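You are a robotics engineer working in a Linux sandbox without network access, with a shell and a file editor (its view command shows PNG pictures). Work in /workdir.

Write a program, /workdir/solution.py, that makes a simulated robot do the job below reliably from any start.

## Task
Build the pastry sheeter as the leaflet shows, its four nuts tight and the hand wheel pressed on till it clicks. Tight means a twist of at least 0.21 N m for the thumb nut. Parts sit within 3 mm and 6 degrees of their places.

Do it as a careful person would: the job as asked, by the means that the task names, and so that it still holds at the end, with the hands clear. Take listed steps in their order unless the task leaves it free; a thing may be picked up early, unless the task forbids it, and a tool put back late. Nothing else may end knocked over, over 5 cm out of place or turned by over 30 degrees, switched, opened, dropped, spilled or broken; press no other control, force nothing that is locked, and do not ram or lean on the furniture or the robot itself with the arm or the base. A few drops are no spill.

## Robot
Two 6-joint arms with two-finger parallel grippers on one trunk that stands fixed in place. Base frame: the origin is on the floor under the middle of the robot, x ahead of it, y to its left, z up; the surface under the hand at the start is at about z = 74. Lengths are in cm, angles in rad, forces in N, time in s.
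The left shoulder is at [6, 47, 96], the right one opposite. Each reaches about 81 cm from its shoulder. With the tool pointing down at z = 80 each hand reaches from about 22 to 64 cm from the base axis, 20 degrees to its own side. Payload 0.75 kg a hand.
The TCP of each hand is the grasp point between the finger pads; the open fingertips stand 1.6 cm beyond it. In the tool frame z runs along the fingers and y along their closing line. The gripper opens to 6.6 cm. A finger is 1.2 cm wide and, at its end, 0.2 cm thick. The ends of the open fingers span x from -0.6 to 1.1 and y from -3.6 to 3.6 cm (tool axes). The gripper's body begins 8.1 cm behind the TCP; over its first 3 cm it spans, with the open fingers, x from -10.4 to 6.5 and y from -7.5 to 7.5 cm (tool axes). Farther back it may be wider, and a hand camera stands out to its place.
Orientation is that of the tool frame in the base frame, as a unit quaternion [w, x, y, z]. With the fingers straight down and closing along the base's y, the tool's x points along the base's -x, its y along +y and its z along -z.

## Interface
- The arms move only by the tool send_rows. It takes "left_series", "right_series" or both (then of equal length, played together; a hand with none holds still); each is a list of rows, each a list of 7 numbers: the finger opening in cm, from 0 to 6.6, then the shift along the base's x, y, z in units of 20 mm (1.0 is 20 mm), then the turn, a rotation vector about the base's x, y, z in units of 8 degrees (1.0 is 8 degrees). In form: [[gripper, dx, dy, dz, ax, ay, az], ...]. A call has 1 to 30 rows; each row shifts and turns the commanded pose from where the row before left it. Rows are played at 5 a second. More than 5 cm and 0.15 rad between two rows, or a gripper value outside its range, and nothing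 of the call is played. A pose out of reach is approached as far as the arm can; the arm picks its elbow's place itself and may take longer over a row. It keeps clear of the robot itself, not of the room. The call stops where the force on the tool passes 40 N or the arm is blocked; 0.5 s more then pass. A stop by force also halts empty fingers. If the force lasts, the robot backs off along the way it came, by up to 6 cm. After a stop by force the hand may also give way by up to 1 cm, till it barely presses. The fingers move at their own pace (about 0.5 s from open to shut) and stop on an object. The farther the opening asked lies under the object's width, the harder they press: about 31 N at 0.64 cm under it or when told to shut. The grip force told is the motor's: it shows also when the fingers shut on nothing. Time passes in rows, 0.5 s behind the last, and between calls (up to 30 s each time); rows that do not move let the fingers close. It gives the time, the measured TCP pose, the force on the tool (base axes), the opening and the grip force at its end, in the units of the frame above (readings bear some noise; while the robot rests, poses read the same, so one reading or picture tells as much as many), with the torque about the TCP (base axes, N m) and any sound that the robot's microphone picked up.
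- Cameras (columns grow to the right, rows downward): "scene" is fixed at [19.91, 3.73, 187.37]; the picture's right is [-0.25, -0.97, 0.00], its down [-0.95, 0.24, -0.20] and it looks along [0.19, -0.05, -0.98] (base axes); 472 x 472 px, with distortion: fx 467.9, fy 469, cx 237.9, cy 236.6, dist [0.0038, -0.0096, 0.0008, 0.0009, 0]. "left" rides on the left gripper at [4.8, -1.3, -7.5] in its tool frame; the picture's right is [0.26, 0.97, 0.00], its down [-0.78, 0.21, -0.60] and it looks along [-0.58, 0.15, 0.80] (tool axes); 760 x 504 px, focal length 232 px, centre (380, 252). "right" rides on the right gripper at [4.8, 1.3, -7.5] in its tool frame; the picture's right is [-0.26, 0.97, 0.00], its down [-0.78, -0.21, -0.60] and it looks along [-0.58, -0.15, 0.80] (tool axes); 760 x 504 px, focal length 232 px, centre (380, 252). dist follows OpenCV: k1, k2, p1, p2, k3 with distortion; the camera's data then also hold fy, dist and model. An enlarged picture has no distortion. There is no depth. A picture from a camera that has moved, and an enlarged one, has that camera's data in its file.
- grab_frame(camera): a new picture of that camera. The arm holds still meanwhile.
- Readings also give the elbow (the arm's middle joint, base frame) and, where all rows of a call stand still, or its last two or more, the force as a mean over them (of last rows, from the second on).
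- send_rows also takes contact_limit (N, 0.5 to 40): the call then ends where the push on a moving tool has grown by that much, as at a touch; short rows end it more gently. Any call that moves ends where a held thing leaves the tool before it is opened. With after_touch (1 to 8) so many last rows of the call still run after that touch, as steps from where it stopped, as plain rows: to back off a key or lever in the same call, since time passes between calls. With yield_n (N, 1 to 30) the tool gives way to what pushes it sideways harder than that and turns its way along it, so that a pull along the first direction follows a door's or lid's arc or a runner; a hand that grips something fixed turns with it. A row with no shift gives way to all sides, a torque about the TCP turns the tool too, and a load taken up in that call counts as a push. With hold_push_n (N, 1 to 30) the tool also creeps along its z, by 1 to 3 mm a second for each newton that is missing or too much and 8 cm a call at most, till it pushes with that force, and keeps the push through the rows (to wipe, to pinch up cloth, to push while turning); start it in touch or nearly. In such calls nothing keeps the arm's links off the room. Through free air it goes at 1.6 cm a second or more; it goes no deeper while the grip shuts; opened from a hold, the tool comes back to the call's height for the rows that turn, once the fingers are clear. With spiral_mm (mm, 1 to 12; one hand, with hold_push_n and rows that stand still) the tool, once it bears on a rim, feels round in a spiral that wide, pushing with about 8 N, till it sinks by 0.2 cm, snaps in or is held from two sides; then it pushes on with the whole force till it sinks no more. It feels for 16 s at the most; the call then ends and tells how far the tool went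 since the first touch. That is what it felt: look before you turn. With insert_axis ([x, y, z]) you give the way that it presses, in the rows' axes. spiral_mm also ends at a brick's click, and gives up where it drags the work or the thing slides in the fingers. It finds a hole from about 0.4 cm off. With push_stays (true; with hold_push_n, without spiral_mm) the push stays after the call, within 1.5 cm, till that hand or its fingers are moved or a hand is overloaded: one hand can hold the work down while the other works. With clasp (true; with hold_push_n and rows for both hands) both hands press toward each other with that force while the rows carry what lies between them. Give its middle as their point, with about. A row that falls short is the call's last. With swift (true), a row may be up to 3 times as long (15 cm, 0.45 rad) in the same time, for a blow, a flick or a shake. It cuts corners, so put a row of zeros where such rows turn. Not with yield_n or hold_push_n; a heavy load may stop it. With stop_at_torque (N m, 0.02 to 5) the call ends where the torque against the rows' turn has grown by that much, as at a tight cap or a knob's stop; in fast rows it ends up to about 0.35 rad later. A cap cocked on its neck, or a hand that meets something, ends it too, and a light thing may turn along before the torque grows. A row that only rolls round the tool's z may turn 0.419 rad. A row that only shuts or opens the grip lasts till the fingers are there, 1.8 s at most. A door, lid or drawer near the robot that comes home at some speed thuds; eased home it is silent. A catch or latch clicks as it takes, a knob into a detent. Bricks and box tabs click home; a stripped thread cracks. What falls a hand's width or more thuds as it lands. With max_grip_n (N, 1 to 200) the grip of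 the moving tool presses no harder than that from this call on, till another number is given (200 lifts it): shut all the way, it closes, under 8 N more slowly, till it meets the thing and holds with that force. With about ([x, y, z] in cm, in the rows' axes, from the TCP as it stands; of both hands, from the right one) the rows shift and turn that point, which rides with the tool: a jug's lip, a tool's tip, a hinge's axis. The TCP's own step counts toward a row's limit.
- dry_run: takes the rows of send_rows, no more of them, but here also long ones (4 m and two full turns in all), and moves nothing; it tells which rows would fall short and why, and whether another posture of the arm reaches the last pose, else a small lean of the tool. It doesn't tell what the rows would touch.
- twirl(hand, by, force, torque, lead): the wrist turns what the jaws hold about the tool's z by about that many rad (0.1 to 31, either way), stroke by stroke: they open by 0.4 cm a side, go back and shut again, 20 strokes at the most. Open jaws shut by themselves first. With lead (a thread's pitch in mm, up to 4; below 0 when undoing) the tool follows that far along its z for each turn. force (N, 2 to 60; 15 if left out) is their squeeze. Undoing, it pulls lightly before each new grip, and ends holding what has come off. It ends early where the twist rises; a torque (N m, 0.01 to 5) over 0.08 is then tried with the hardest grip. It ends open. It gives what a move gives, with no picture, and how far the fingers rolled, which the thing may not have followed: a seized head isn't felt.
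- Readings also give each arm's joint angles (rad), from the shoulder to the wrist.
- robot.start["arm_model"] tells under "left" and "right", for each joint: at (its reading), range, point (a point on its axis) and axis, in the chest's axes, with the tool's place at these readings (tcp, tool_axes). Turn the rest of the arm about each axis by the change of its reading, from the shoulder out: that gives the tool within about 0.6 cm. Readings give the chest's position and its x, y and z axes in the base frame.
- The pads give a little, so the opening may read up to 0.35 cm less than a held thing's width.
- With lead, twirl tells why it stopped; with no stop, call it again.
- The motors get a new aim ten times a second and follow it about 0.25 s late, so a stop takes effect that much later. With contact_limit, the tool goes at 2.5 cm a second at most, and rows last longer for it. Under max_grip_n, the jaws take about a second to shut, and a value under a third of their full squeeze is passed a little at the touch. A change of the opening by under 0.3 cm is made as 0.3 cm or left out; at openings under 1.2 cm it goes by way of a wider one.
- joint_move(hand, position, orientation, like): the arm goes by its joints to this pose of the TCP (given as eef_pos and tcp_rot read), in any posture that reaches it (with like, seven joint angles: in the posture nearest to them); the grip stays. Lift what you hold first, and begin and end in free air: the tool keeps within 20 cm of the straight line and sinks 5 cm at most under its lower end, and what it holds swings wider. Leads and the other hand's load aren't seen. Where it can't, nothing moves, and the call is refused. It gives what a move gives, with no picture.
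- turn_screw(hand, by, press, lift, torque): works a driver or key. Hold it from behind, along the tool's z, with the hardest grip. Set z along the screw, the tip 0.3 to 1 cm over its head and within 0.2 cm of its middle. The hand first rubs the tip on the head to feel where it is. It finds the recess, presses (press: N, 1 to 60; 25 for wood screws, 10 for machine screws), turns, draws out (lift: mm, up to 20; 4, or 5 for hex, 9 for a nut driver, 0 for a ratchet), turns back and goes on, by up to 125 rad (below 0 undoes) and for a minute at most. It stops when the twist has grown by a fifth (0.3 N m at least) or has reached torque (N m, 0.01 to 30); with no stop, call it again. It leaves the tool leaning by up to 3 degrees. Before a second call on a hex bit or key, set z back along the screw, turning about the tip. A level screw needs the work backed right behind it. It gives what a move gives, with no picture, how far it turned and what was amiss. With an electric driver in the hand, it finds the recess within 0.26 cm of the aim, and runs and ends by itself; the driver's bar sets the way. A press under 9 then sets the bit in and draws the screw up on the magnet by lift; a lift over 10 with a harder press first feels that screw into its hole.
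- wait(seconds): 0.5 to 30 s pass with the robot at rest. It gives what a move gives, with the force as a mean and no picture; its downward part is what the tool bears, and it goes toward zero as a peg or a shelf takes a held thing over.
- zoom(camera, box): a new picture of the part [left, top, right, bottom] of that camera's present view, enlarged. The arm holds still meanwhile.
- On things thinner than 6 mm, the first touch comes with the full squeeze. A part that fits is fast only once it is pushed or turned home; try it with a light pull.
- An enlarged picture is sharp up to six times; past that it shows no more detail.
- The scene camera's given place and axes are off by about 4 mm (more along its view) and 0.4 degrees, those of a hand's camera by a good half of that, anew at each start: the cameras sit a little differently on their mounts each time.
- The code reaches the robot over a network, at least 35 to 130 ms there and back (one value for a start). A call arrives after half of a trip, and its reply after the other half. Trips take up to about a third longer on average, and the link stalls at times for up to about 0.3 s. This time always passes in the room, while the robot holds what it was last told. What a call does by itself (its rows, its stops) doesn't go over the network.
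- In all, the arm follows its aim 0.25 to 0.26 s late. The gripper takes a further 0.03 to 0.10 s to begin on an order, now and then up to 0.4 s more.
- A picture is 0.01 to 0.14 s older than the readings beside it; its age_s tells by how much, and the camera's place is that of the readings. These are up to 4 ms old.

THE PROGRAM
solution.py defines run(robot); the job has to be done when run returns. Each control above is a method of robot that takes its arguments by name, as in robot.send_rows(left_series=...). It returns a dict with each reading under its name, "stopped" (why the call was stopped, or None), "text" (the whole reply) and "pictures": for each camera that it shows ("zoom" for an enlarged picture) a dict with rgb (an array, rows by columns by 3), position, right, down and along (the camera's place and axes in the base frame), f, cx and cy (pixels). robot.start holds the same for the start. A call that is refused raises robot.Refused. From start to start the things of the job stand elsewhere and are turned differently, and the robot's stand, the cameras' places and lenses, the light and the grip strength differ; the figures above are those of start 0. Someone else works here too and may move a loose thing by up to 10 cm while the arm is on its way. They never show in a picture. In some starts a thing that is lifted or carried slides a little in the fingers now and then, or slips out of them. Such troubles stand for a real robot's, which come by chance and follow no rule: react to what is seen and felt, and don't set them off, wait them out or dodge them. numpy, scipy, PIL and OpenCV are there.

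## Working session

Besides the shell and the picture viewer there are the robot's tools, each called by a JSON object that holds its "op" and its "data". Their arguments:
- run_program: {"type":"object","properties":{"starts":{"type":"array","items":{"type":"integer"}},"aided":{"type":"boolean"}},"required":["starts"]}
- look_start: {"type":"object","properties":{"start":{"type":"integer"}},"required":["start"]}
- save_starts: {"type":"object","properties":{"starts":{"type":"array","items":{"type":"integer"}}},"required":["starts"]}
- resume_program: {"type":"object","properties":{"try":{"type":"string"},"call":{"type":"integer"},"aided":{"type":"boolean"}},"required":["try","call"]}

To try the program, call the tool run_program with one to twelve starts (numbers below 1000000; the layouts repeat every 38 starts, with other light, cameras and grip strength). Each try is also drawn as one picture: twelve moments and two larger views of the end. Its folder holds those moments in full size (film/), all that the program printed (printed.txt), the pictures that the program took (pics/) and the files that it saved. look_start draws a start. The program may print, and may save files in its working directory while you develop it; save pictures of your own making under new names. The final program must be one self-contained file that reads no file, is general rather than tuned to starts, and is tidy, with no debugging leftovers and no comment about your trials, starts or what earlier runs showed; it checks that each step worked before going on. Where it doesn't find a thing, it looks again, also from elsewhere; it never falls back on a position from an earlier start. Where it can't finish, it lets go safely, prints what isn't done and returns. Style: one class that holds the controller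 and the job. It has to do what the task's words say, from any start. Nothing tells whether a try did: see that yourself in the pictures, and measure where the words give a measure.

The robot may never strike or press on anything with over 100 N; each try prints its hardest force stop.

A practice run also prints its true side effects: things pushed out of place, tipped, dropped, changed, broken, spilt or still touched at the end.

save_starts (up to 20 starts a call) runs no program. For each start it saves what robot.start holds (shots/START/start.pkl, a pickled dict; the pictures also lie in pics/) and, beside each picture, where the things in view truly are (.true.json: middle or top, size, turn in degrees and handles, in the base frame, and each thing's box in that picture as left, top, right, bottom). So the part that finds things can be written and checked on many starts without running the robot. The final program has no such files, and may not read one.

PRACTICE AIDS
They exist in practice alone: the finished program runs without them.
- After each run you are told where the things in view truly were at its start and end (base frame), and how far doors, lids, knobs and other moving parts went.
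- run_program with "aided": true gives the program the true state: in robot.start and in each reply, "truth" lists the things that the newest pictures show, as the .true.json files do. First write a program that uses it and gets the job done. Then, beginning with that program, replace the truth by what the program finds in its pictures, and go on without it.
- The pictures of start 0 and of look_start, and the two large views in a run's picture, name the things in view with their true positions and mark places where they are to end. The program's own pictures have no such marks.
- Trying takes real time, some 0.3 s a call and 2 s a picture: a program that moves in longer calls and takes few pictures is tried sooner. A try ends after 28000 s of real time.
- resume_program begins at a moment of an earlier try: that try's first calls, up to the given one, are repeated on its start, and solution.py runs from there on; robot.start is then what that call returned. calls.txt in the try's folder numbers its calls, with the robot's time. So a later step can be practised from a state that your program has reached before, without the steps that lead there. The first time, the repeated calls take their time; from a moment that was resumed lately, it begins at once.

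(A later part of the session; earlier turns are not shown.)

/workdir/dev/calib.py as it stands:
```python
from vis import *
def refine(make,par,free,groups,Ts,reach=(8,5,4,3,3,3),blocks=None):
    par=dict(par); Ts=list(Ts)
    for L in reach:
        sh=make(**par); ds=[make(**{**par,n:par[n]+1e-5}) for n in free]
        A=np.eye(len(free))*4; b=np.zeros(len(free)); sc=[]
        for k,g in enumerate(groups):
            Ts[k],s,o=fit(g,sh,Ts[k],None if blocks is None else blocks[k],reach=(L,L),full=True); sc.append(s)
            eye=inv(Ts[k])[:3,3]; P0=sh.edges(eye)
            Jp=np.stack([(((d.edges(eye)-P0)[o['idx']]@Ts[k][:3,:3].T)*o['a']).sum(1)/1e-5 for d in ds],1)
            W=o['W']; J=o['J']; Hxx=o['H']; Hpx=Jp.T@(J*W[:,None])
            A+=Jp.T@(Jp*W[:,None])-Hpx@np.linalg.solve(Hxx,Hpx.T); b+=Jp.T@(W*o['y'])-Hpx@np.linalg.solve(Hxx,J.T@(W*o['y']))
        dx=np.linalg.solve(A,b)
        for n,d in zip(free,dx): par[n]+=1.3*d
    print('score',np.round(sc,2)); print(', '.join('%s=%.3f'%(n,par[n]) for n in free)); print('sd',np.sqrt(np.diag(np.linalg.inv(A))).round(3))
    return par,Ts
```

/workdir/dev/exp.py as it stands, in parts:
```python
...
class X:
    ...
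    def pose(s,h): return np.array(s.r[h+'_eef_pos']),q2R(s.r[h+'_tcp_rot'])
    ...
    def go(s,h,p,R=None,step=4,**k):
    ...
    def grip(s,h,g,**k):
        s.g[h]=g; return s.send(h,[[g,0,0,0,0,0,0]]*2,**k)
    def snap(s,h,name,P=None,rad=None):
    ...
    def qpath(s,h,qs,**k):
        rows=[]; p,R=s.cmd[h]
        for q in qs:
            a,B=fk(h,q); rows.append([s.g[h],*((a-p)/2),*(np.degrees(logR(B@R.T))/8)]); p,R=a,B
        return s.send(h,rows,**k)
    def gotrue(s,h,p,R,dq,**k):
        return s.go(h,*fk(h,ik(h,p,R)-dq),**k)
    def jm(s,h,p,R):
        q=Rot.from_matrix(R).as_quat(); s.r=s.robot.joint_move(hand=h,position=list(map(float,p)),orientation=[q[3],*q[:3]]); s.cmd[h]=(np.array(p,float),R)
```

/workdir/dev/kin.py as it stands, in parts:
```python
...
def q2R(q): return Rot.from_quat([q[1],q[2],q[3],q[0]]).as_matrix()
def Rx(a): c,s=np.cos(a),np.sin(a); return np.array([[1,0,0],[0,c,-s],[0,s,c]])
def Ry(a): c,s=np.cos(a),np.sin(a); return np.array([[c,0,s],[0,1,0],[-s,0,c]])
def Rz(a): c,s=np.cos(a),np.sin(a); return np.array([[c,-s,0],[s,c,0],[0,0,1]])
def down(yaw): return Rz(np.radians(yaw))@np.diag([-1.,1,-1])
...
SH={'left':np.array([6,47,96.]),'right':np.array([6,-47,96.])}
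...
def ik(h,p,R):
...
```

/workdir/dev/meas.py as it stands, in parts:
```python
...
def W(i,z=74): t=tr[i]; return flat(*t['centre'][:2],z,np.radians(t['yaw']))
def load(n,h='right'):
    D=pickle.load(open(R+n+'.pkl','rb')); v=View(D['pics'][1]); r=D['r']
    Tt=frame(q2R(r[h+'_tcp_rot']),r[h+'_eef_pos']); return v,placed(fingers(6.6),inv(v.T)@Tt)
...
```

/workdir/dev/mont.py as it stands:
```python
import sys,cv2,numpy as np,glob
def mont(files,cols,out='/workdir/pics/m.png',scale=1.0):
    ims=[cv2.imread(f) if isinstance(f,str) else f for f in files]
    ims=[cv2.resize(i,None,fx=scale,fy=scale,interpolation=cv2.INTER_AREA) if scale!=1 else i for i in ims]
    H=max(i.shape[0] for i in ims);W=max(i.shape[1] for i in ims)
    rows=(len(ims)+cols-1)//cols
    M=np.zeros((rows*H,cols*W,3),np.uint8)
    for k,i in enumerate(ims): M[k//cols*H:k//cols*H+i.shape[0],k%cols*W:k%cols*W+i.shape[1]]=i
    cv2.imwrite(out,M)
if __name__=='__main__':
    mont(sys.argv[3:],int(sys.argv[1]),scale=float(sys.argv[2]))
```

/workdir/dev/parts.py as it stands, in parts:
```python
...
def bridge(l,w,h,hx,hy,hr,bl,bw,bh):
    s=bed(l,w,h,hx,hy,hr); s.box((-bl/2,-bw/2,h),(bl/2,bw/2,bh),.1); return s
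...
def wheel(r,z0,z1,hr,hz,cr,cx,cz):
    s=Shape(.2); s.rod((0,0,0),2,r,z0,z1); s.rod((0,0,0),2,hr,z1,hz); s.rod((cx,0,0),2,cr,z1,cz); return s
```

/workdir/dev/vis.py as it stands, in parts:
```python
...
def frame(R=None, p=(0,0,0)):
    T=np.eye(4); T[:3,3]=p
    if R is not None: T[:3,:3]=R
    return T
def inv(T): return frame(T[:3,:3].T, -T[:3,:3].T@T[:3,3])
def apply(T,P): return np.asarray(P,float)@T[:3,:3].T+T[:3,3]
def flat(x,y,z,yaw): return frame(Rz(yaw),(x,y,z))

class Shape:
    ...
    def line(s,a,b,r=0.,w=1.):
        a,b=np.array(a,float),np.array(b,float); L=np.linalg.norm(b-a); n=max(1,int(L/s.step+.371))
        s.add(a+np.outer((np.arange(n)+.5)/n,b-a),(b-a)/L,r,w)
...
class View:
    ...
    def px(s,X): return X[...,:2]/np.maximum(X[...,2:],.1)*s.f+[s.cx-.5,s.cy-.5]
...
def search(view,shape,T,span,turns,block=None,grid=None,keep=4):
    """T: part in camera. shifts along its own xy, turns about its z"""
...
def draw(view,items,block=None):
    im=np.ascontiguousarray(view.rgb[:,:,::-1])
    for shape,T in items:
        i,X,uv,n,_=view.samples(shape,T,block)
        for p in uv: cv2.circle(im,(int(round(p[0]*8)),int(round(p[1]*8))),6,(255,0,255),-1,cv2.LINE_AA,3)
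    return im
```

```bash
cd /workdir && cat > solution.py <<'E'
import sys; sys.path.insert(0,'/workdir/dev')
from exp import *
np.set_printoptions(precision=1)
def pull(x):
    DQ={'right':np.radians([.05,-.15,.09,.31,-.23,3.09]),'left':np.radians([.27,-.08,-.19,0,1.39,1.46])}
    x.jm('left',[30,30,100],down(0)); x.jm('right',[30,-30,100],down(0))
    for h,y,R in (('right',-13.5,Rx(np.radians(22))@Ry(np.radians(-25))@down(0)),('left',-1.5,Rx(np.radians(-22))@Ry(np.radians(-25))@down(0))):
        R=Ry(np.radians(-35))@down(0) if h=='right' else Ry(np.radians(-35))@down(0)
        y={'right':-16.3,'left':1.3}[h]
        p=np.array([39.2,y,78.5]); R=Ry(np.radians(-40))@down(0)
        x.grip(h,1.5)
        x.gotrue(h,p-R[:,2]*12+[0,0,5],R,DQ[h]); x.gotrue(h,p-R[:,2]*6,R,DQ[h]); x.gotrue(h,p,R,DQ[h],step=1,quiet=False); x.grip(h,0,quiet=False)
    x.robot.grab_frame(camera='scene')
    for i in range(16):
        rows={}
        for h in SH:
            p=x.cmd[h][0]-SH[h]; t=np.array([-abs(p[1]),np.sign(p[1])*p[0],0]); t/=np.linalg.norm(t); t=t*.85+np.array([-.15,0,0])
            rows[h+'_series']=[[0,*(t*.25/2),0,0,0]]*2; x.cmd[h]=(x.cmd[h][0]+t*.5,x.cmd[h][1])
        r=x.r=x.robot.send_rows(**rows)
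        print(i,*[(np.array(r[h+'_eef_pos']),np.array(r[h+'_wrist_force'])) for h in SH],r['stopped'])
        if r['stopped']: break
    for h in SH:
        x.cmd[h]=x.pose(h); x.grip(h,2); x.go(h,x.cmd[h][0]-x.cmd[h][1][:,2]*8)
def phantom(x):
    x.jm('left',[20,50,105],down(0)); h='right'; x.jm(h,[40,-30,110],down(0))
    for d in (52,55,57,58.3,59.3):
        def P(d,el): 
            w=SH[h]+Rz(.6)@[d*np.cos(el),0,d*np.sin(el)]; return w-[0,0,19.98]
        x.go(h,P(d-1.5,.3),step=1)
        q=ik(h,P(d,.3),down(0)); out=[]
        x.qpath(h,[q]*3)
        for a,b in ((1,1),(-1,-1),(1,-1),(-1,1),(1,0),(-1,0)):
            dq=np.array([0,a,b,0,-a-b,0])*.05
            qs=[q-dq*k/5 for k in range(1,6)]+[q-dq+dq*k/5 for k in range(1,6)]
            r=x.qpath(h,qs+[q]*2); F=Rz(-.6)@r[h+'_wrist_force']
            print(d,(a,b),F,(q-x.q(h))[1:3]*1000,r['stopped'] and 'STOP')
            if r['stopped']: x.go(h,P(d,.3),down(0),step=.5)
def photos(x):
    R=np.c_[[0,0,1.],[1,0,0],[0,1,0]]
    x.jm('right',[30,-4,105],R)
    k=0
    for pl,Rl in (([30,18,105],np.c_[[0,0,1.],[-1,0,0],[0,-1,0]]),([28,2,122],Rx(np.radians(-55))@down(-90))):
        x.jm('left',pl,Rl)
        for roll in (0,60,90,180,-90):
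            x.jm('right',[30,-4,105],R@Rz(np.radians(roll)))
            x.snap('left','g%d'%k); 
            c=x.robot.grab_frame(camera='scene')['pictures']['scene']; d=np.array([30,-12,105])-c['position']; z=d@c['along']
            u,v=c['cx']+c['f']*(d@c['right'])/z, c['cy']+c['f']*(d@c['down'])/z; w=c['f']*17/z
            if pl[1]>10:
                zz=x.robot.zoom(camera='scene',box=[int(u-w),int(v-w),int(u+w),int(v+w)])['pictures']['zoom']; cv2.imwrite('s%d.png'%k,zz['rgb'][:,:,::-1])
                pickle.dump(dict(pics=[zz],r={k:v for k,v in x.r.items() if k!='pictures'}),open('s%d.pkl'%k,'wb'))
            k+=1
def run(robot):
    x=X(robot); p=robot.start['pictures']['scene']['position']
    for s,f in ((2,pull),(19,phantom),(0,photos)):
        if np.allclose(p,pickle.load(open(f'/workdir/shots/{s}/start.pkl','rb'))['pictures']['scene']['position']): f(x)
E
```

```text
(no output)
```

{"op": "run_program", "data": {"starts": [2,19,0]}}

```text
start 2: the program ran to its end; ended at 35 s after 28 calls; force stops 4, the hardest at 52 N; side effects: none; picture: runs/011_start2/film.png
truly, at the start (base frame, cm): sheeter base middle [42.0, -7.5, 81.1], turned -90.0 degrees; black bearing block middle [56.8, -33.7, 76.1], turned 87.0 degrees; black bearing block middle [30.3, -28.5, 76.1], turned 90.0 degrees; red bearing block middle [28.8, -32.4, 76.2], turned -97.0 degrees; red bearing block middle [30.4, -36.8, 76.2], turned -96.0 degrees; white bearing block middle [28.8, -43.4, 75.2], turned -98.0 degrees; white bearing block middle [29.2, -48.4, 75.2], turned -86.0 degrees; long-axle roller middle [27.3, 16.2, 77.0], turned -172.0 degrees; short-axle roller middle [34.7, 18.8, 77.0], turned -172.0 degrees; steel dough bed middle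 [47.0, 20.7, 75.4], turned -85.0 degrees; yellow dough guide middle [56.9, 6.8, 74.9], turned 149.0 degrees; steel dough bed middle [56.0, 21.4, 75.4], turned -85.0 degrees; yellow dough guide middle [58.5, -10.1, 74.9], turned 21.0 degrees; bridge plate middle [41.6, -36.5, 75.5], turned -90.0 degrees; thumb nut middle [43.0, 8.7, 74.7], turned 109.0 degrees; thumb nut middle [24.4, -6.4, 74.7], turned -180.0 degrees
truly, at the end (base frame, cm): sheeter base middle [42.0, -7.5, 81.1], turned -90.0 degrees; black bearing block middle [56.8, -33.7, 76.1], turned 87.0 degrees; black bearing block middle [30.3, -28.5, 76.1], turned 90.0 degrees; red bearing block middle [28.8, -32.4, 76.2], turned -97.0 degrees; red bearing block middle [30.4, -36.8, 76.2], turned -96.0 degrees; white bearing block middle [28.8, -43.4, 75.2], turned -98.0 degrees; white bearing block middle [29.2, -48.4, 75.2], turned -86.0 degrees; long-axle roller middle [27.3, 16.2, 77.0], turned -172.0 degrees; short-axle roller middle [34.7, 18.8, 77.0], turned -172.0 degrees; steel dough bed middle [47.0, 20.7, 75.4], turned -85.0 degrees; yellow dough guide middle [56.9, 6.8, 74.9], turned 149.0 degrees; steel dough bed middle [56.0, 21.4, 75.4], turned -85.0 degrees; yellow dough guide middle [58.5, -10.1, 74.9], turned 21.0 degrees; bridge plate middle [41.6, -36.5, 75.5], turned -90.0 degrees; thumb nut middle [43.0, 8.7, 74.7], turned 109.0 degrees; thumb nut middle [31.6, -23.7, 74.7], turned 102.0 degrees
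STOPPED stopped in row 7 (right hand): the force on the tool passed its limit at 52 N (the readings are from after the stop); the commanded pose is now the measured one
10.0 cmd [ 39.3 -16.3  78.5] err [-1.5 -0.4  1.8] [-0.  -0.2 -0.5] F [-13.0, -12.1, 19.5] w 1.18 0.1
11.2 cmd [ 37.8 -16.7  80.3] err [-0. -0.  0.] [-0.3 -0.   0. ] F [-1.8, 0.3, -0.1] w 0.0 25.9
STOPPED stopped in row 5 (left hand): the force on the tool passed its limit at 42 N (the readings are from after the stop); the commanded pose is now the measured one
17.7 cmd [38.9  0.8 78.3] err [-2.6  0.1  2.4] [ 1.8  0.8 -0.1] F [-3.8, 3.2, 6.7] w 1.27 0.0
18.7 cmd [36.3  0.9 80.7] err [-0.1  0.  -0.2] [-0.6  0.1  0.5] F [5.2, -11.3, -0.7] w 0.0 23.7
0 (array([35.6,  0.6, 80.5]), array([ 3.6, -5.8, -1.2])) (array([ 37.5, -16.5,  80.3]), array([ 0.6, -3.1,  0.8])) None
1 (array([35.2,  0.5, 80.5]), array([ 0.5,  0.5, -1.6])) (array([ 37.1, -16.3,  80.2]), array([-0.9, -5.5,  0.6])) None
2 (array([34.8,  0.3, 80.5]), array([-1.8,  8.7, -0.5])) (array([ 36.6, -16.1,  80.2]), array([-2.3, -7.8,  1.7])) None
3 (array([34.3,  0.2, 80.5]), array([-3.5, 13.7,  0.3])) (array([ 36.3, -15.8,  80.3]), array([-1.7, -8.8,  1.8])) None
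4 (array([33.9, -0. , 80.6]), array([-2.3, 12.7,  0.9])) (array([ 36. , -15.7,  80.3]), array([ -2.4, -10.3,   2.4])) None
5 (array([33.5, -0.2, 80.7]), array([-3.9, 14. ,  0.7])) (array([ 35.7, -15.6,  80.4]), array([ -2.4, -13.4,   3.9])) None
6 (array([33. , -0.5, 80.8]), array([-4. , 17. ,  2.3])) (array([ 35.5, -15.5,  80.4]), array([ -2.2, -13.5,   4.1])) None
7 (array([32.7, -0.4, 80.8]), array([-6.2, 24.7,  3.7])) (array([ 35.3, -15.5,  80.4]), array([ -0.6, -18.5,   4.6])) None
8 (array([32.5, -0.3, 80.8]), array([-7.3, 30.4,  4.2])) (array([ 35. , -15.5,  80.4]), array([ -1.2, -23.2,   3.8])) None
9 (array([32.3, -0.3, 80.6]), array([-7.2, 35.4,  4.6])) (array([ 34.8, -15.6,  80.2]), array([ -1.5, -28.3,   5. ])) None
10 (array([32. , -0.1, 80.5]), array([-0.3,  3.3, -0.2])) (array([ 34.5, -15.7,  80.1]), array([-1.7, -1.4,  2.5])) stopped in row 2 (left hand): the force on the tool passed its limit at 40 N (the readings are from after the stop) (hand on the other arm); the commanded pose is now the measured one
STOPPED stopped in row 1 (right hand): the force on the tool passed its limit at 44 N (the readings are from after the stop); the commanded pose is now the measured one

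start 19: the program ran to its end; ended at 107 s after 42 calls; force stops 0; side effects: none; picture: runs/011_start19/film.png
truly, at the start (base frame, cm): sheeter base middle [42.0, -2.5, 81.1], turned -90.0 degrees; black bearing block middle [26.8, -15.0, 76.1], turned -61.0 degrees; black bearing block middle [28.0, -40.4, 76.1], turned -9.0 degrees; red bearing block middle [27.9, -23.6, 76.2], turned -54.0 degrees; red bearing block middle [27.5, -31.0, 76.2], turned -109.0 degrees; white bearing block middle [56.5, -18.9, 75.2], turned -176.0 degrees; white bearing block middle [36.7, -40.8, 75.2], turned -23.0 degrees; long-axle roller middle [28.0, 26.9, 77.0], turned 178.0 degrees; short-axle roller middle [35.6, 28.1, 77.0], turned 178.0 degrees; steel dough bed middle [44.5, 23.5, 75.4], turned -78.0 degrees; yellow dough guide middle [46.5, -39.1, 74.9], turned -61.0 degrees; steel dough bed middle [53.4, 25.3, 75.4], turned -78.0 degrees; yellow dough guide middle [50.0, -23.5, 74.9], turned 179.0 degrees; bridge plate middle [39.3, -25.0, 75.5], turned 90.0 degrees; thumb nut middle [42.2, 12.2, 74.7], turned 115.0 degrees; thumb nut middle [26.7, 11.3, 74.7], turned -45.0 degrees
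truly, at the end (base frame, cm): sheeter base middle [42.0, -2.5, 81.1], turned -90.0 degrees; black bearing block middle [26.8, -15.0, 76.1], turned -61.0 degrees; black bearing block middle [28.0, -40.4, 76.1], turned -9.0 degrees; red bearing block middle [27.9, -23.6, 76.2], turned -54.0 degrees; red bearing block middle [27.5, -31.0, 76.2], turned -109.0 degrees; white bearing block middle [56.5, -18.9, 75.2], turned -176.0 degrees; white bearing block middle [36.7, -40.8, 75.2], turned -23.0 degrees; long-axle roller middle [28.0, 26.9, 77.0], turned 178.0 degrees; short-axle roller middle [35.6, 28.1, 77.0], turned 178.0 degrees; steel dough bed middle [44.5, 23.5, 75.4], turned -78.0 degrees; yellow dough guide middle [46.5, -39.1, 74.9], turned -61.0 degrees; steel dough bed middle [53.4, 25.3, 75.4], turned -78.0 degrees; yellow dough guide middle [50.0, -23.5, 74.9], turned 179.0 degrees; bridge plate middle [39.3, -25.0, 75.5], turned 90.0 degrees; thumb nut middle [42.2, 12.2, 74.7], turned 115.0 degrees; thumb nut middle [26.7, 11.3, 74.7], turned -45.0 degrees
52 (1, 1) [5.  0.6 6.5] [-2.8  0.3] None
52 (-1, -1) [ -2.5   0.2 -10.3] [-49.7 -16.8] None
52 (1, -1) [-21.7   0.1  -2.4] [ -8.  -12.6] None
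52 (-1, 1) [23.4  0.5 -1.7] [-48.6  -0.8] None
52 (1, 0) [-1.5 -0.7  4.6] [-3.5 -5.9] None
52 (-1, 0) [22.2 -0.7 -2.7] [-40.9  -7.1] None
55 (1, 1) [5.3 0.3 5.8] [-5.8  2.9] None
55 (-1, -1) [-3.3 -0.4 -9.3] [-49.1 -12.4] None
55 (1, -1) [-23.9  -0.2  -1.9] [ -5.9 -15.8] None
55 (-1, 1) [27.9  1.4  0.1] [-49.   -1.7] None
55 (1, 0) [ 4.5 -0.5  5.9] [  0.5 -10.9] None
55 (-1, 0) [ 3.5 -0.7 -6.7] [-49.8 -10. ] None
57 (1, 1) [6.4 0.5 8.2] [-4.4 -1.5] None
57 (-1, -1) [-0.7 -0.5 -8.6] [-48.9 -20.1] None
57 (1, -1) [-28.2  -0.6  -4.6] [ -9.4 -13.4] None
57 (-1, 1) [29.3  0.5  0.4] [-52.4  11.3] None
57 (1, 0) [5.  0.4 6.5] [-7.6  2.3] None
57 (-1, 0) [20.  -0.7 -3.5] [-49.   -7.2] None
58.3 (1, 1) [ 6.7 -0.2  6.8] [-6.2 -1.3] None
58.3 (-1, -1) [-2.7 -0.1 -8.1] [-47.7 -25.3] None
58.3 (1, -1) [-31.7   0.2  -5.7] [ -3.6 -17.4] None
58.3 (-1, 1) [33.3  0.6  0.8] [-53.3   5.4] None
58.3 (1, 0) [ 8.  -0.7  7.6] [-5.9 -4.2] None
58.3 (-1, 0) [-0.6  0.4 -6.7] [-50.8 -11.4] None
59.3 (1, 1) [ 1.7 -0.   4.6] [-11.3   4.2] None
59.3 (-1, -1) [ 1.3  0.5 -7.2] [-46.4 -32. ] None
59.3 (1, -1) [-35.   -0.2  -6.7] [-10.3 -11.3] None
59.3 (-1, 1) [37.8  0.3  2.5] [-49.3  -9.1] None
59.3 (1, 0) [2.7 0.1 5.4] [-7.  -8.1] None
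59.3 (-1, 0) [14.6  0.2 -4.2] [-53.5  -4.4] None

start 0: the program ran to its end; ended at 30 s after 38 calls; force stops 0; side effects: none; picture: runs/011_start0/film.png
truly, at the start (base frame, cm): sheeter base middle [46.4, 2.0, 81.1], turned -90.0 degrees; black bearing block middle [24.1, 6.8, 76.1], turned 170.0 degrees; black bearing block middle [27.5, -18.5, 76.1], turned 99.0 degrees; red bearing block middle [27.5, -9.6, 76.2], turned 170.0 degrees; red bearing block middle [62.8, -41.9, 76.2], turned -84.0 degrees; white bearing block middle [33.0, -26.7, 75.2], turned -5.0 degrees; white bearing block middle [26.5, -36.3, 75.2], turned -101.0 degrees; long-axle roller middle [27.0, 25.3, 77.0], turned -170.0 degrees; short-axle roller middle [34.2, 28.1, 77.0], turned -170.0 degrees; steel dough bed middle [46.6, 26.9, 75.4], turned -75.0 degrees; yellow dough guide middle [59.3, -9.4, 74.9], turned 37.0 degrees; steel dough bed middle [55.3, 29.3, 75.4], turned -75.0 degrees; yellow dough guide middle [50.7, -19.7, 74.9], turned -93.0 degrees; bridge plate middle [41.5, -34.4, 75.5], turned -91.0 degrees; thumb nut middle [32.5, 3.3, 74.7], turned -97.0 degrees; thumb nut middle [41.5, -12.7, 74.7], turned -153.0 degrees
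truly, at the end (base frame, cm): sheeter base middle [46.4, 2.0, 81.1], turned -90.0 degrees; black bearing block middle [24.1, 6.8, 76.1], turned 170.0 degrees; black bearing block middle [27.5, -18.5, 76.1], turned 99.0 degrees; red bearing block middle [27.5, -9.6, 76.2], turned 170.0 degrees; red bearing block middle [62.8, -41.9, 76.2], turned -84.0 degrees; white bearing block middle [33.0, -26.7, 75.2], turned -5.0 degrees; white bearing block middle [26.5, -36.3, 75.2], turned -101.0 degrees; long-axle roller middle [27.0, 25.3, 77.0], turned -170.0 degrees; short-axle roller middle [34.2, 28.1, 77.0], turned -170.0 degrees; steel dough bed middle [46.6, 26.9, 75.4], turned -75.0 degrees; yellow dough guide middle [59.3, -9.4, 74.9], turned 37.0 degrees; steel dough bed middle [55.3, 29.3, 75.4], turned -75.0 degrees; yellow dough guide middle [50.7, -19.7, 74.9], turned -93.0 degrees; bridge plate middle [41.5, -34.4, 75.5], turned -91.0 degrees; thumb nut middle [32.5, 3.3, 74.7], turned -97.0 degrees; thumb nut middle [41.5, -12.7, 74.7], turned -153.0 degrees
```

```bash
cd /workdir && R=runs/011_start0 && python3 dev/mont.py 4 0.62 $R/g0.png $R/g1.png $R/g2.png $R/g3.png $R/g5.png $R/g6.png $R/g7.png $R/g8.png $R/s0.png $R/s1.png $R/s2.png $R/s3.png
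```

```text
(no output)
```

View /workdir/pics/m.png

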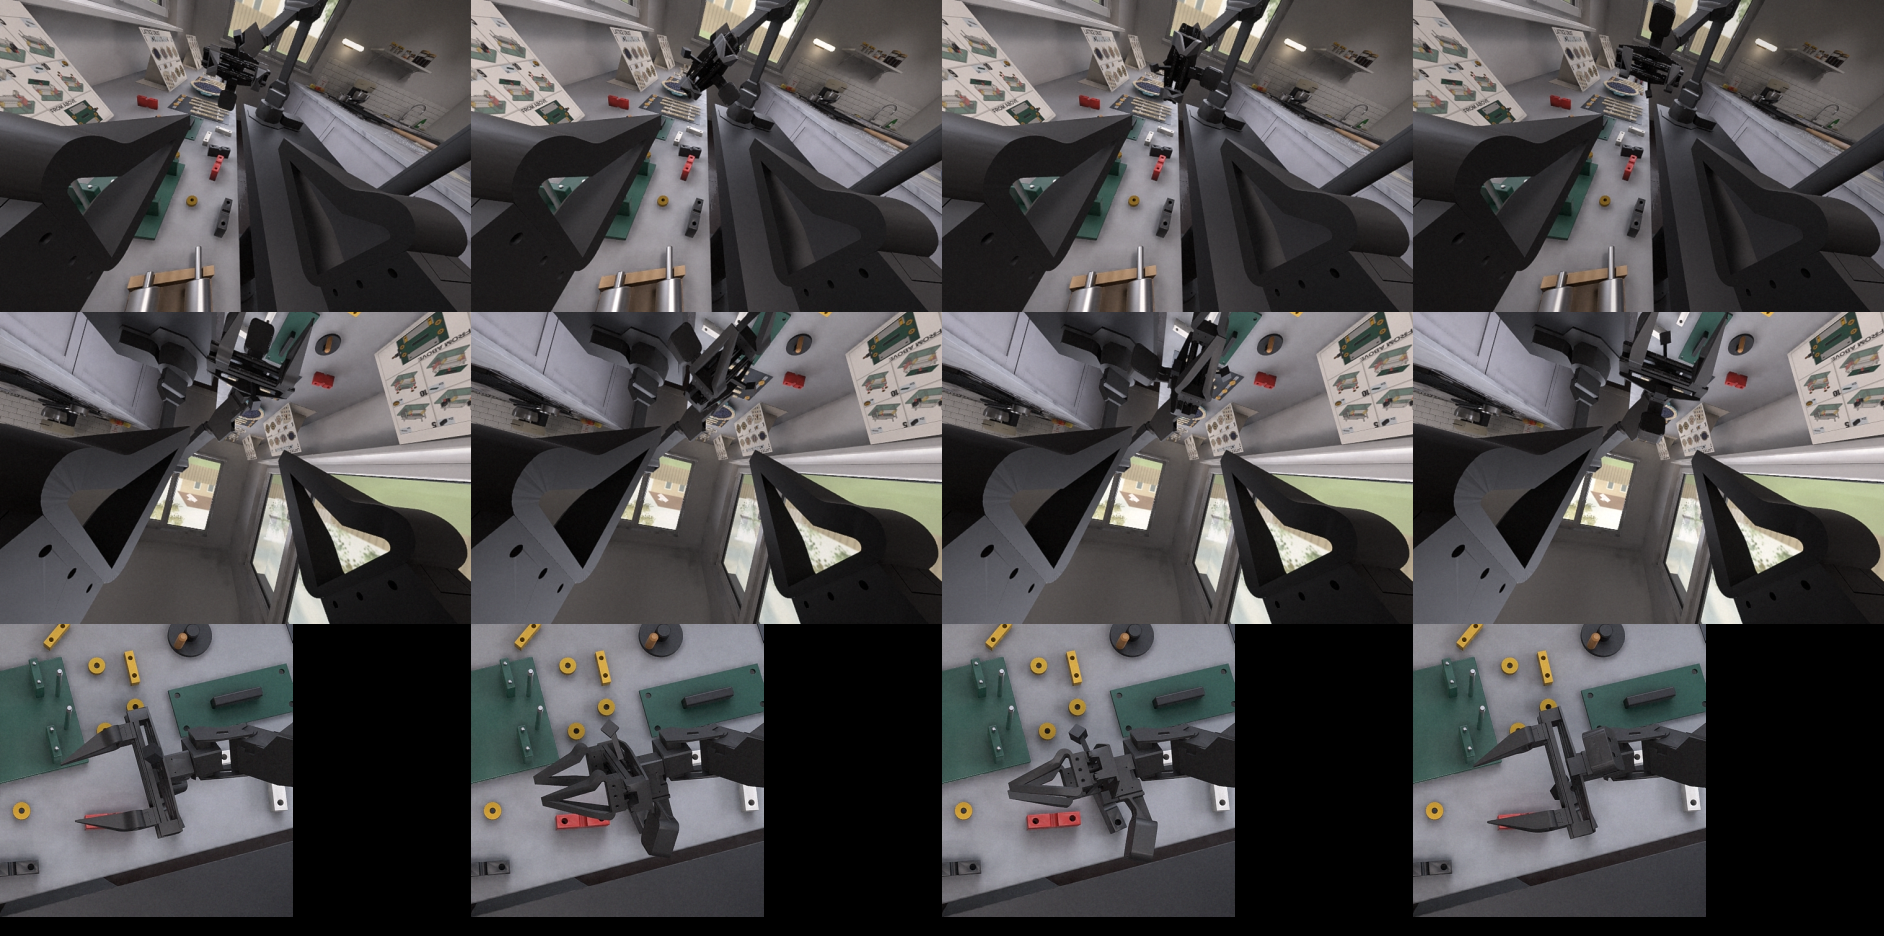

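View /workdir/runs/011_start2/film.png

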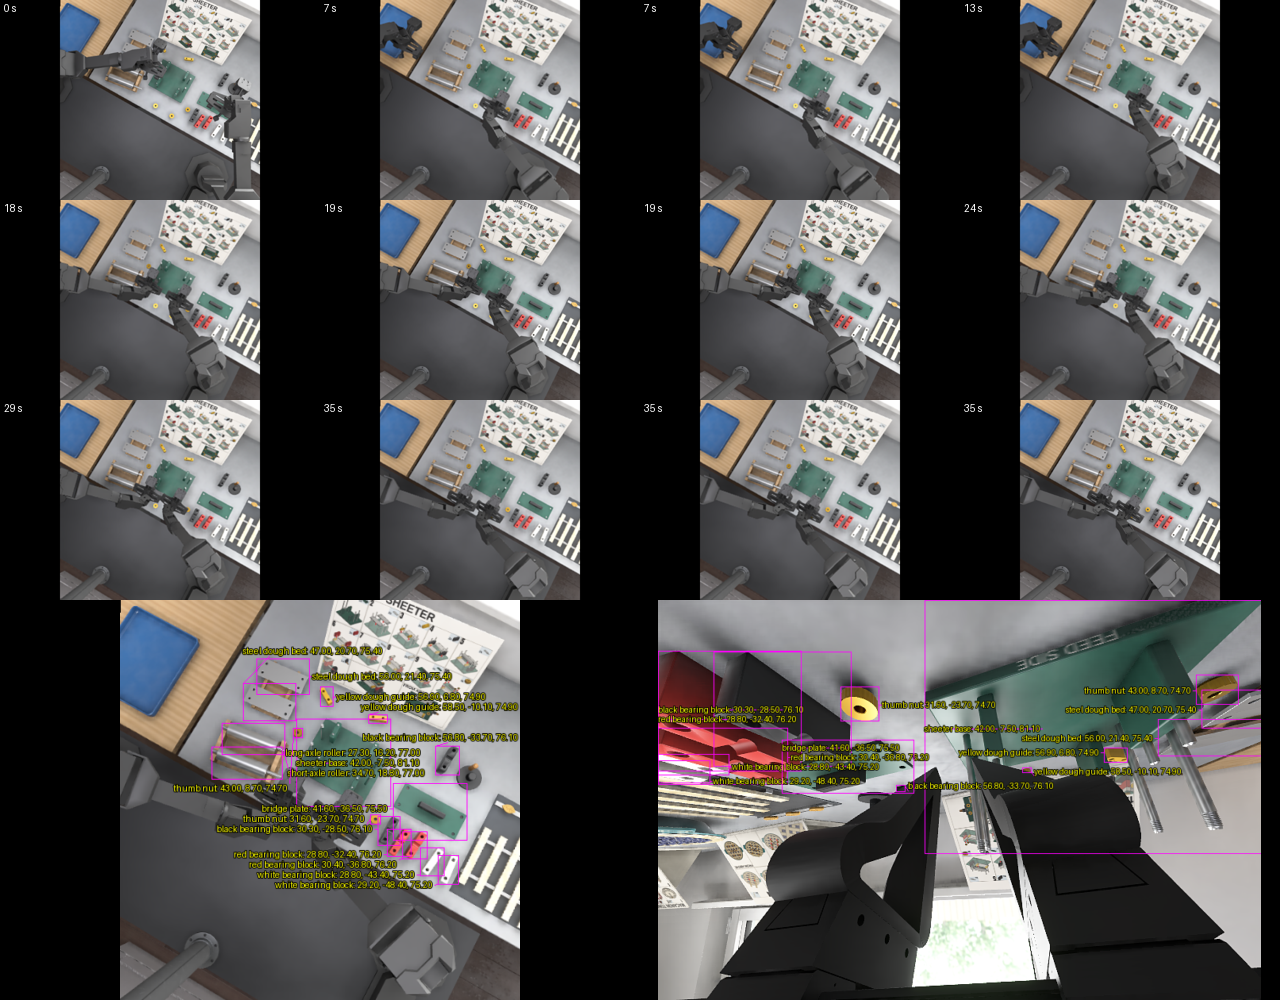

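```bash
cd /workdir && cat > dev/gm.py <<'E'
import sys; sys.path.insert(0,'dev')
from vis import *
from mont import mont
import pickle
ims=[]
for k,plane in ((0,'y'),(2,'x'),(3,'y'),(4,'x')):
    D=pickle.load(open(f'runs/011_start0/s{k}.pkl','rb')); v=View(D['pics'][0]); r=D['r']
    T=inv(v.T)@frame(q2R(r['right_tcp_rot']),r['right_eef_pos'])
    S=28; a=np.arange(-12*S,12*S)/S; z=np.arange(-24*S,4*S)/S
    A,Z=np.meshgrid(a,z,indexing='ij'); P=np.stack([A*(plane=='x'),A*(plane=='y'),Z],-1)
    uv=v.px(apply(T,P)).astype(np.float32); im=cv2.remap(v.rgb[:,:,::-1],uv,None,cv2.INTER_CUBIC)
    im=(255*(im/255.)**.6).astype(np.uint8)
    for t in range(-12,13,2):
        cv2.line(im,(0,(t+12)*S),(im.shape[1],(t+12)*S),(0,255,255) if t else (0,0,255),1); cv2.putText(im,plane+str(t),(2,(t+12)*S-2),0,.5,(255,0,0),2)
    for t in range(-24,4,2):
        cv2.line(im,((t+24)*S,0),((t+24)*S,im.shape[0]),(0,255,255) if t else (0,0,255),1); cv2.putText(im,str(t),((t+24)*S+2,14),0,.5,(255,0,0),2)
    ims.append(im); print(inv(T)[:3,3])
mont(ims,2)
E
python3 dev/gm.py
```

```text
[82.55 -9.94  7.65]
[ -9.38 -82.97   6.81]
[-82.76  10.98   6.87]
[ 9.72 82.88  7.01]
```

View /workdir/pics/m.png

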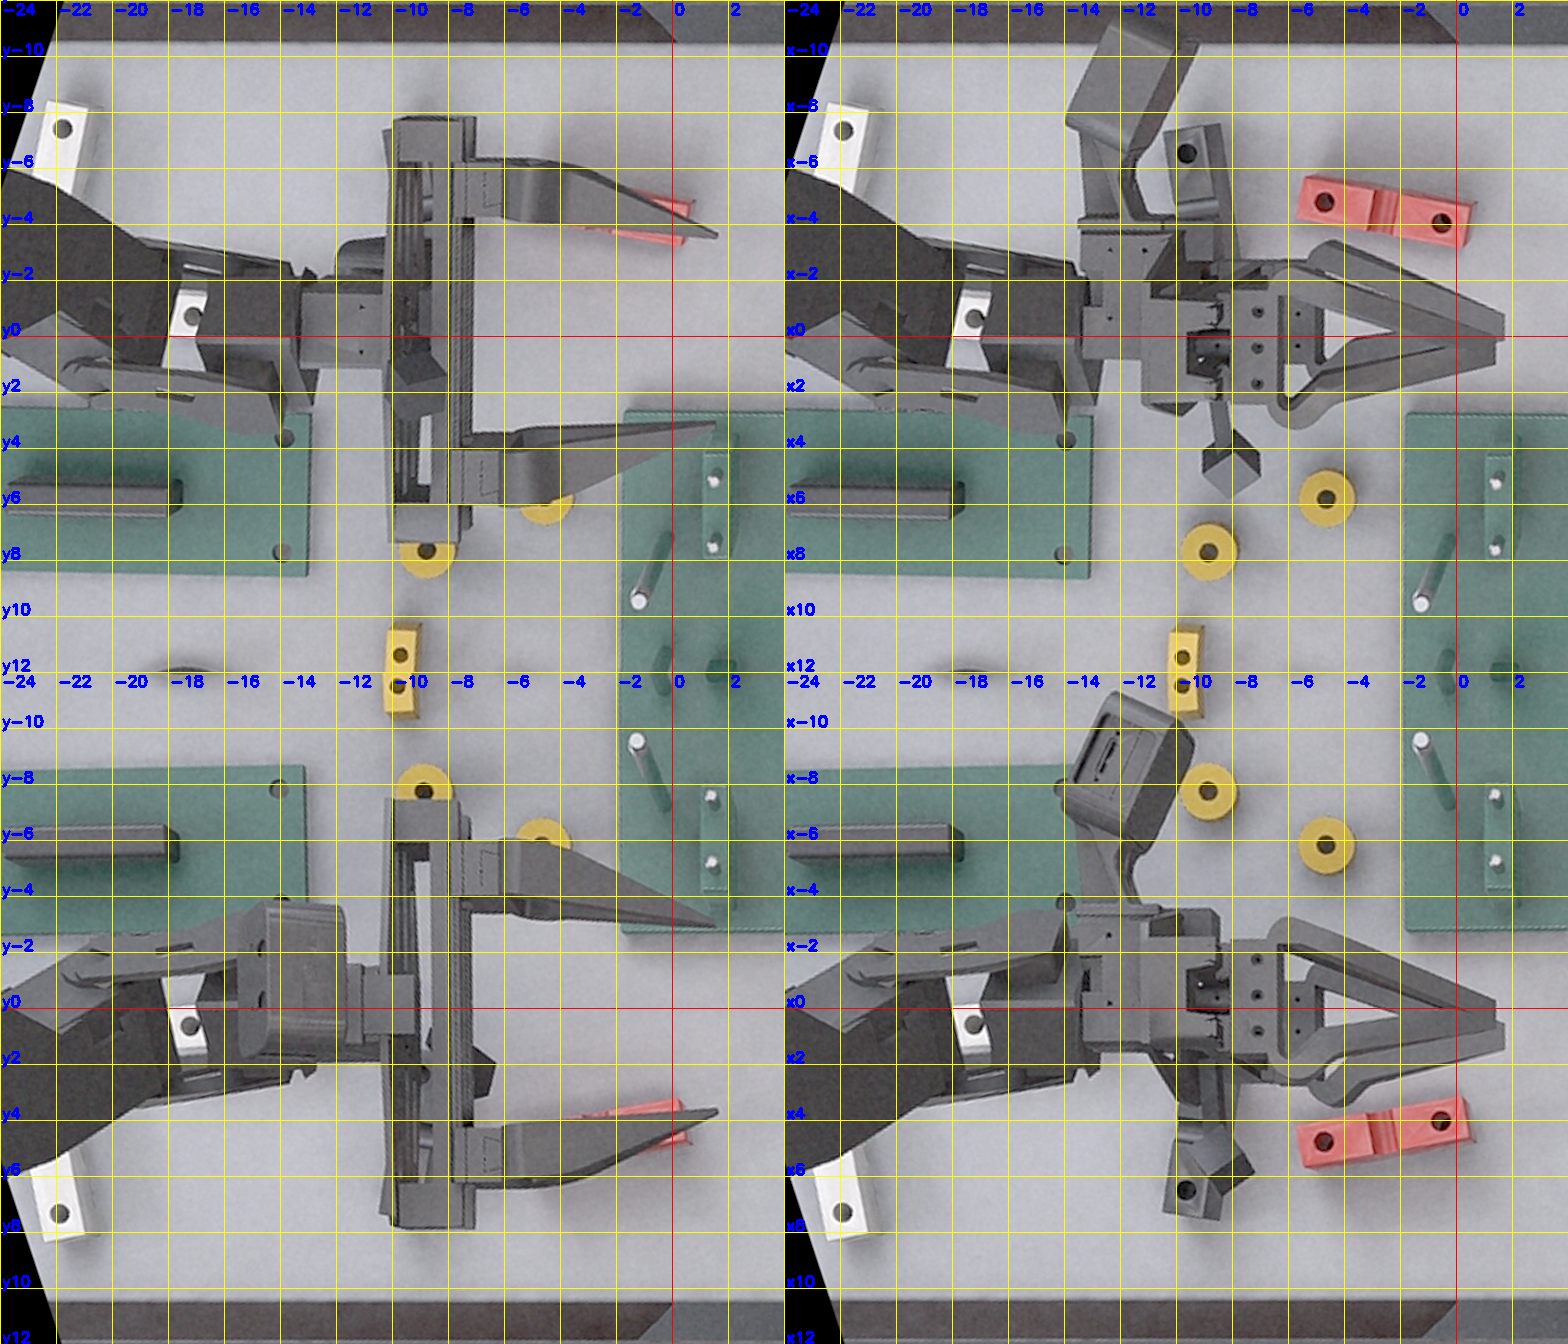

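```bash
cd /workdir && cat > dev/meas2.py <<'E'
from meas import *
np.set_printoptions(precision=5)
D=pickle.load(open(R+'bri1.pkl','rb')); print({k:v for k,v in D['pics'][1].items() if k!='rgb'}); print({k:v for k,v in D['r'].items() if 'right' in k})
for s in (0,5,9):
    st=pickle.load(open(f'shots/{s}/start.pkl','rb'))
    for h in SH:
        p=st['pictures'][h]; v=View(p); print(s,h,(inv(frame(q2R(st[h+'_tcp_rot']),st[h+'_eef_pos']))@v.T)[:3,3],p['f'],p['cx'],p['cy'],p['rgb'].shape,p.get('dist'))
    p=st['pictures']['scene']; print(p['f'],p['rgb'].shape,p['position'],p['along'])
v,bl=load('bri1')
cv2.imwrite('pics/w.png',cv2.resize((255*(v.rgb[150:380,500:730,::-1]/255.)**.6).astype(np.uint8),None,fx=3,fy=3,interpolation=cv2.INTER_CUBIC))
sh=bridge(l=20,w=8,h=.6,hx=8.8,hy=2.8,hr=.48,bl=7.8,bw=1.5,bh=3)
c=search(v,sh,inv(v.T)@W(13),3,np.radians(np.arange(-10,11,2)),bl,keep=8)
T,sc,_=max((fit([v],sh,T,bl,reach=(30,20,12,8,5,3)) for _,T in c),key=lambda x:x[1])
Tc=inv(T)
def hit(u,vv,z):
    d=Tc[:3,:3]@[(u-v.cx)/v.f,(vv-v.cy)/v.f,1]; return Tc[:3,3]+d*(z-Tc[2,3])/d[2]
np.set_printoptions(precision=2)
c=hit(590,248,1.0); k=hit(675,311,5); print(c,k,Tc[:3,3])
par=dict(r=3.5,z0=0,z1=.8,hr=1.1,hz=3.4,cr=.5,cx=2.6,cz=5)
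best=max((fit([v],wheel(**par),T@flat(c[0]+dx,c[1]+dy,0,a),bl,reach=(20,12,8,5,3),prior=(.005,.5)) for a in np.arctan2(k[1]-c[1],k[0]-c[0])+np.array([-.3,0,.3]) for dx in (-.4,0,.4) for dy in (-.4,0,.4)),key=lambda x:x[1])
print(best[1],(Tc@best[0])[:3,3])
Tw=Tc@best[0]; Tw=T@flat(Tw[0,3],Tw[1,3],0,np.arctan2(Tw[1,0],Tw[0,0]))
im=draw(v,[(wheel(**par),Tw)],bl)
mont([cv2.imread('pics/w.png'),cv2.resize(im[150:380,500:730],None,fx=3,fy=3,interpolation=cv2.INTER_CUBIC)],2)
E
PYTHONPATH=dev python3 dev/meas2.py
```

```text
Traceback (most recent call last):
  File "/workdir/dev/meas2.py", line 1, in <module>
    from meas import *
  File "/workdir/dev/meas.py", line 2, in <module>
    from models import *
  File "/workdir/dev/models.py", line 1, in <module>
    from vis import *
  File "/workdir/dev/vis.py", line 1, in <module>
    import numpy as np, cv2
ModuleNotFoundError: No module named 'cv2'
```

View /workdir/pics/m.png

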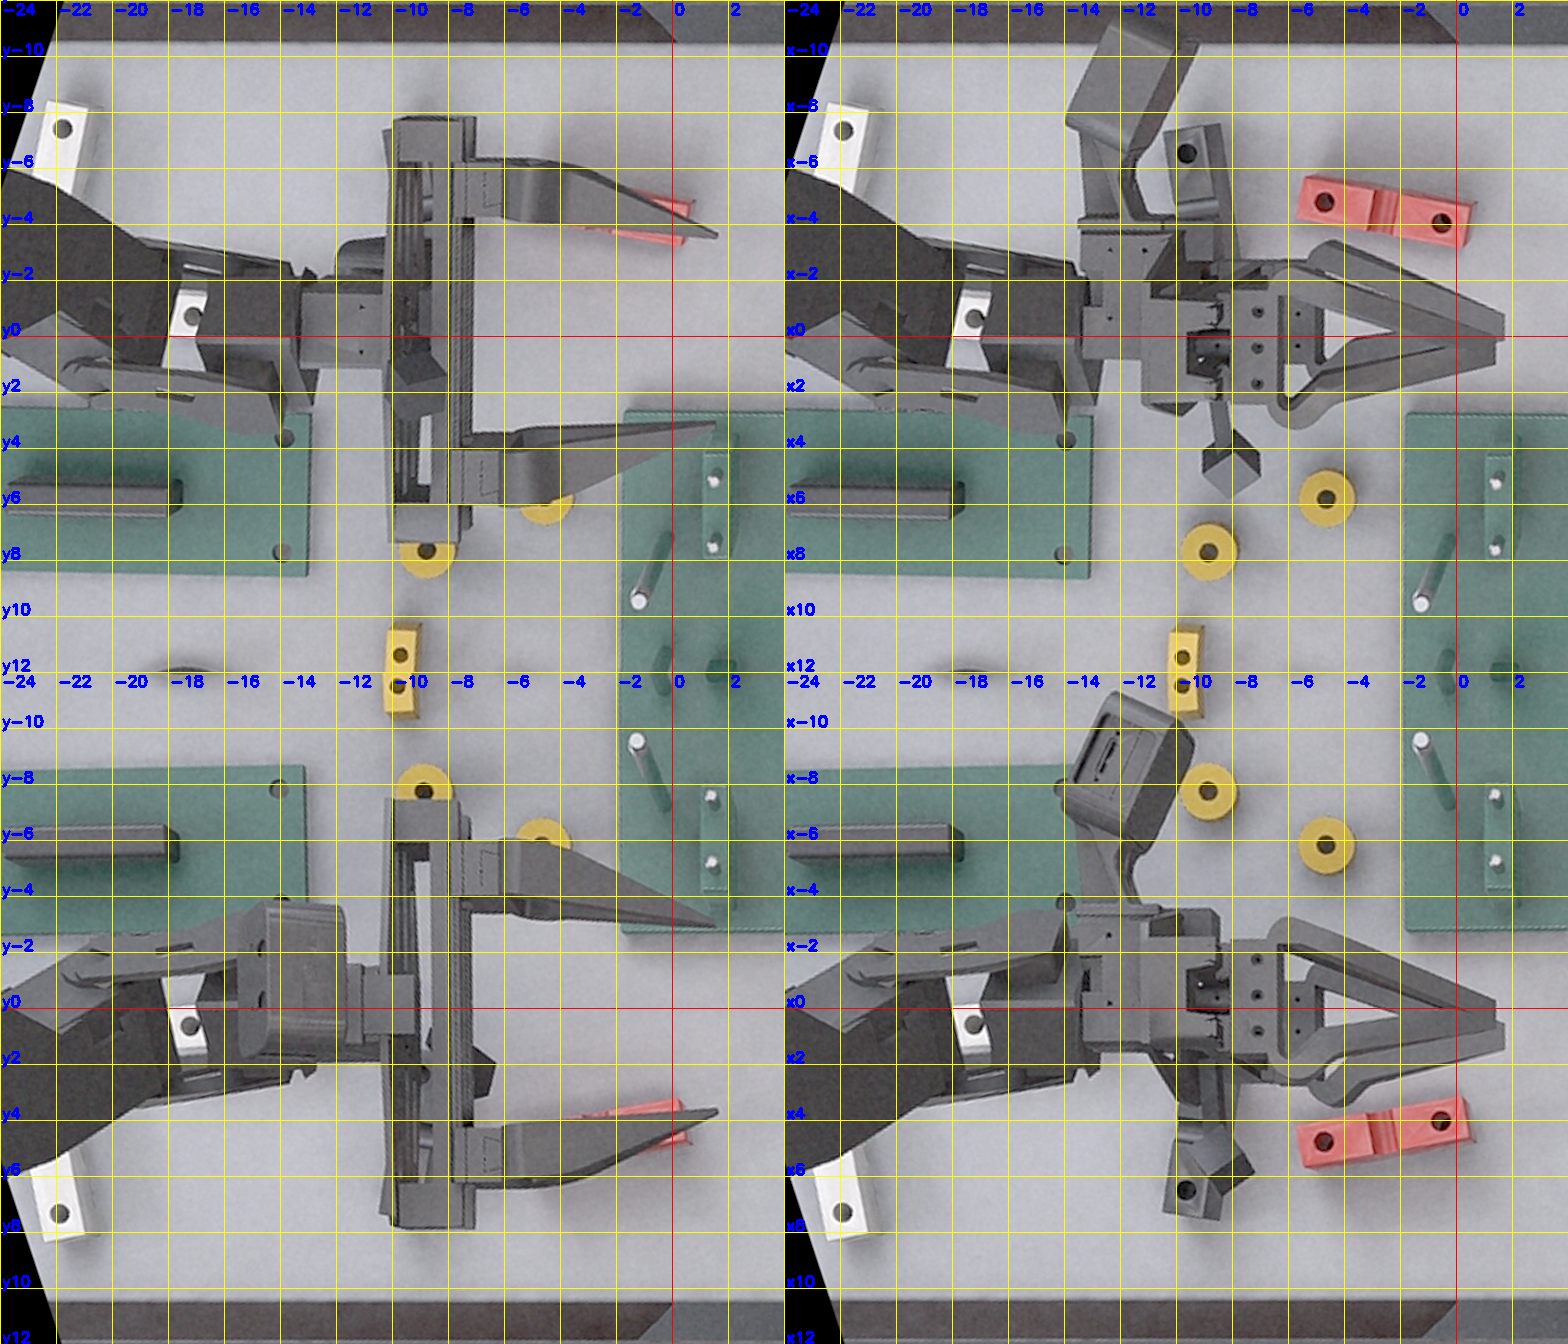

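```bash
cd /workdir && python3 dev/meas2.py
```

```text
{'position': array([ 31.44, -31.09,  97.34]), 'right': array([ 0.8146, -0.2147,  0.5388]), 'down': array([-0.376 , -0.9028,  0.2087]), 'along': array([ 0.4417, -0.3726, -0.8162]), 'f': 664.4, 'cx': 381.4, 'cy': 101.4, 'age_s': 0.033}
{'right_eef_pos': [35.69, -33.99, 89.91], 'right_tcp_rot': [0.145, 0.627, 0.705, 0.299], 'right_wrist_force': [1.5, 2.3, 6.1], 'right_mean force': [0.99, 2.32, 6.94], 'right_wrist_torque': [-0.17, 0.28, -0.06], 'right_grip_width': 6.6, 'right_gripper_force': 0.1, 'right_joint angles': [0.428, -0.243, 0.0, 2.592, -0.194, 0.119, 2.065], 'right_elbow': [4.7, -47.61, 126.61], "right joints allow a turn about the tool's z of": [1.047, -5.236]}
0 left [ 4.84114 -1.31056 -7.36263] 231.7 380.0 252.0 (504, 760, 3) None
0 right [ 4.80566  1.16912 -7.6009 ] 231.7 380.0 252.0 (504, 760, 3) None
467.9 (472, 472, 3) [ 19.91   3.73 187.37] [ 0.1907 -0.0483 -0.9805]
5 left [ 4.82905 -1.29189 -7.37322] 231.7 380.0 252.0 (504, 760, 3) None
5 right [ 4.82366  1.15438 -7.57445] 231.7 380.0 252.0 (504, 760, 3) None
599.6 (472, 472, 3) [  6.35 -26.57 217.19] [ 0.2009  0.0557 -0.978 ]
9 left [ 4.82377 -1.29197 -7.36375] 231.7 380.0 252.0 (504, 760, 3) None
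9 right [ 4.81328  1.18899 -7.55195] 231.7 380.0 252.0 (504, 760, 3) None
456.7 (472, 472, 3) [ 22.82  44.03 166.37] [ 0.1405 -0.5283 -0.8374]
[ 6.11 10.25  1.  ] [ 8.98 11.23  5.  ] [-16.71 -10.27  23.76]
0.5409193431259021 [ 6.05 10.28  0.47]
```

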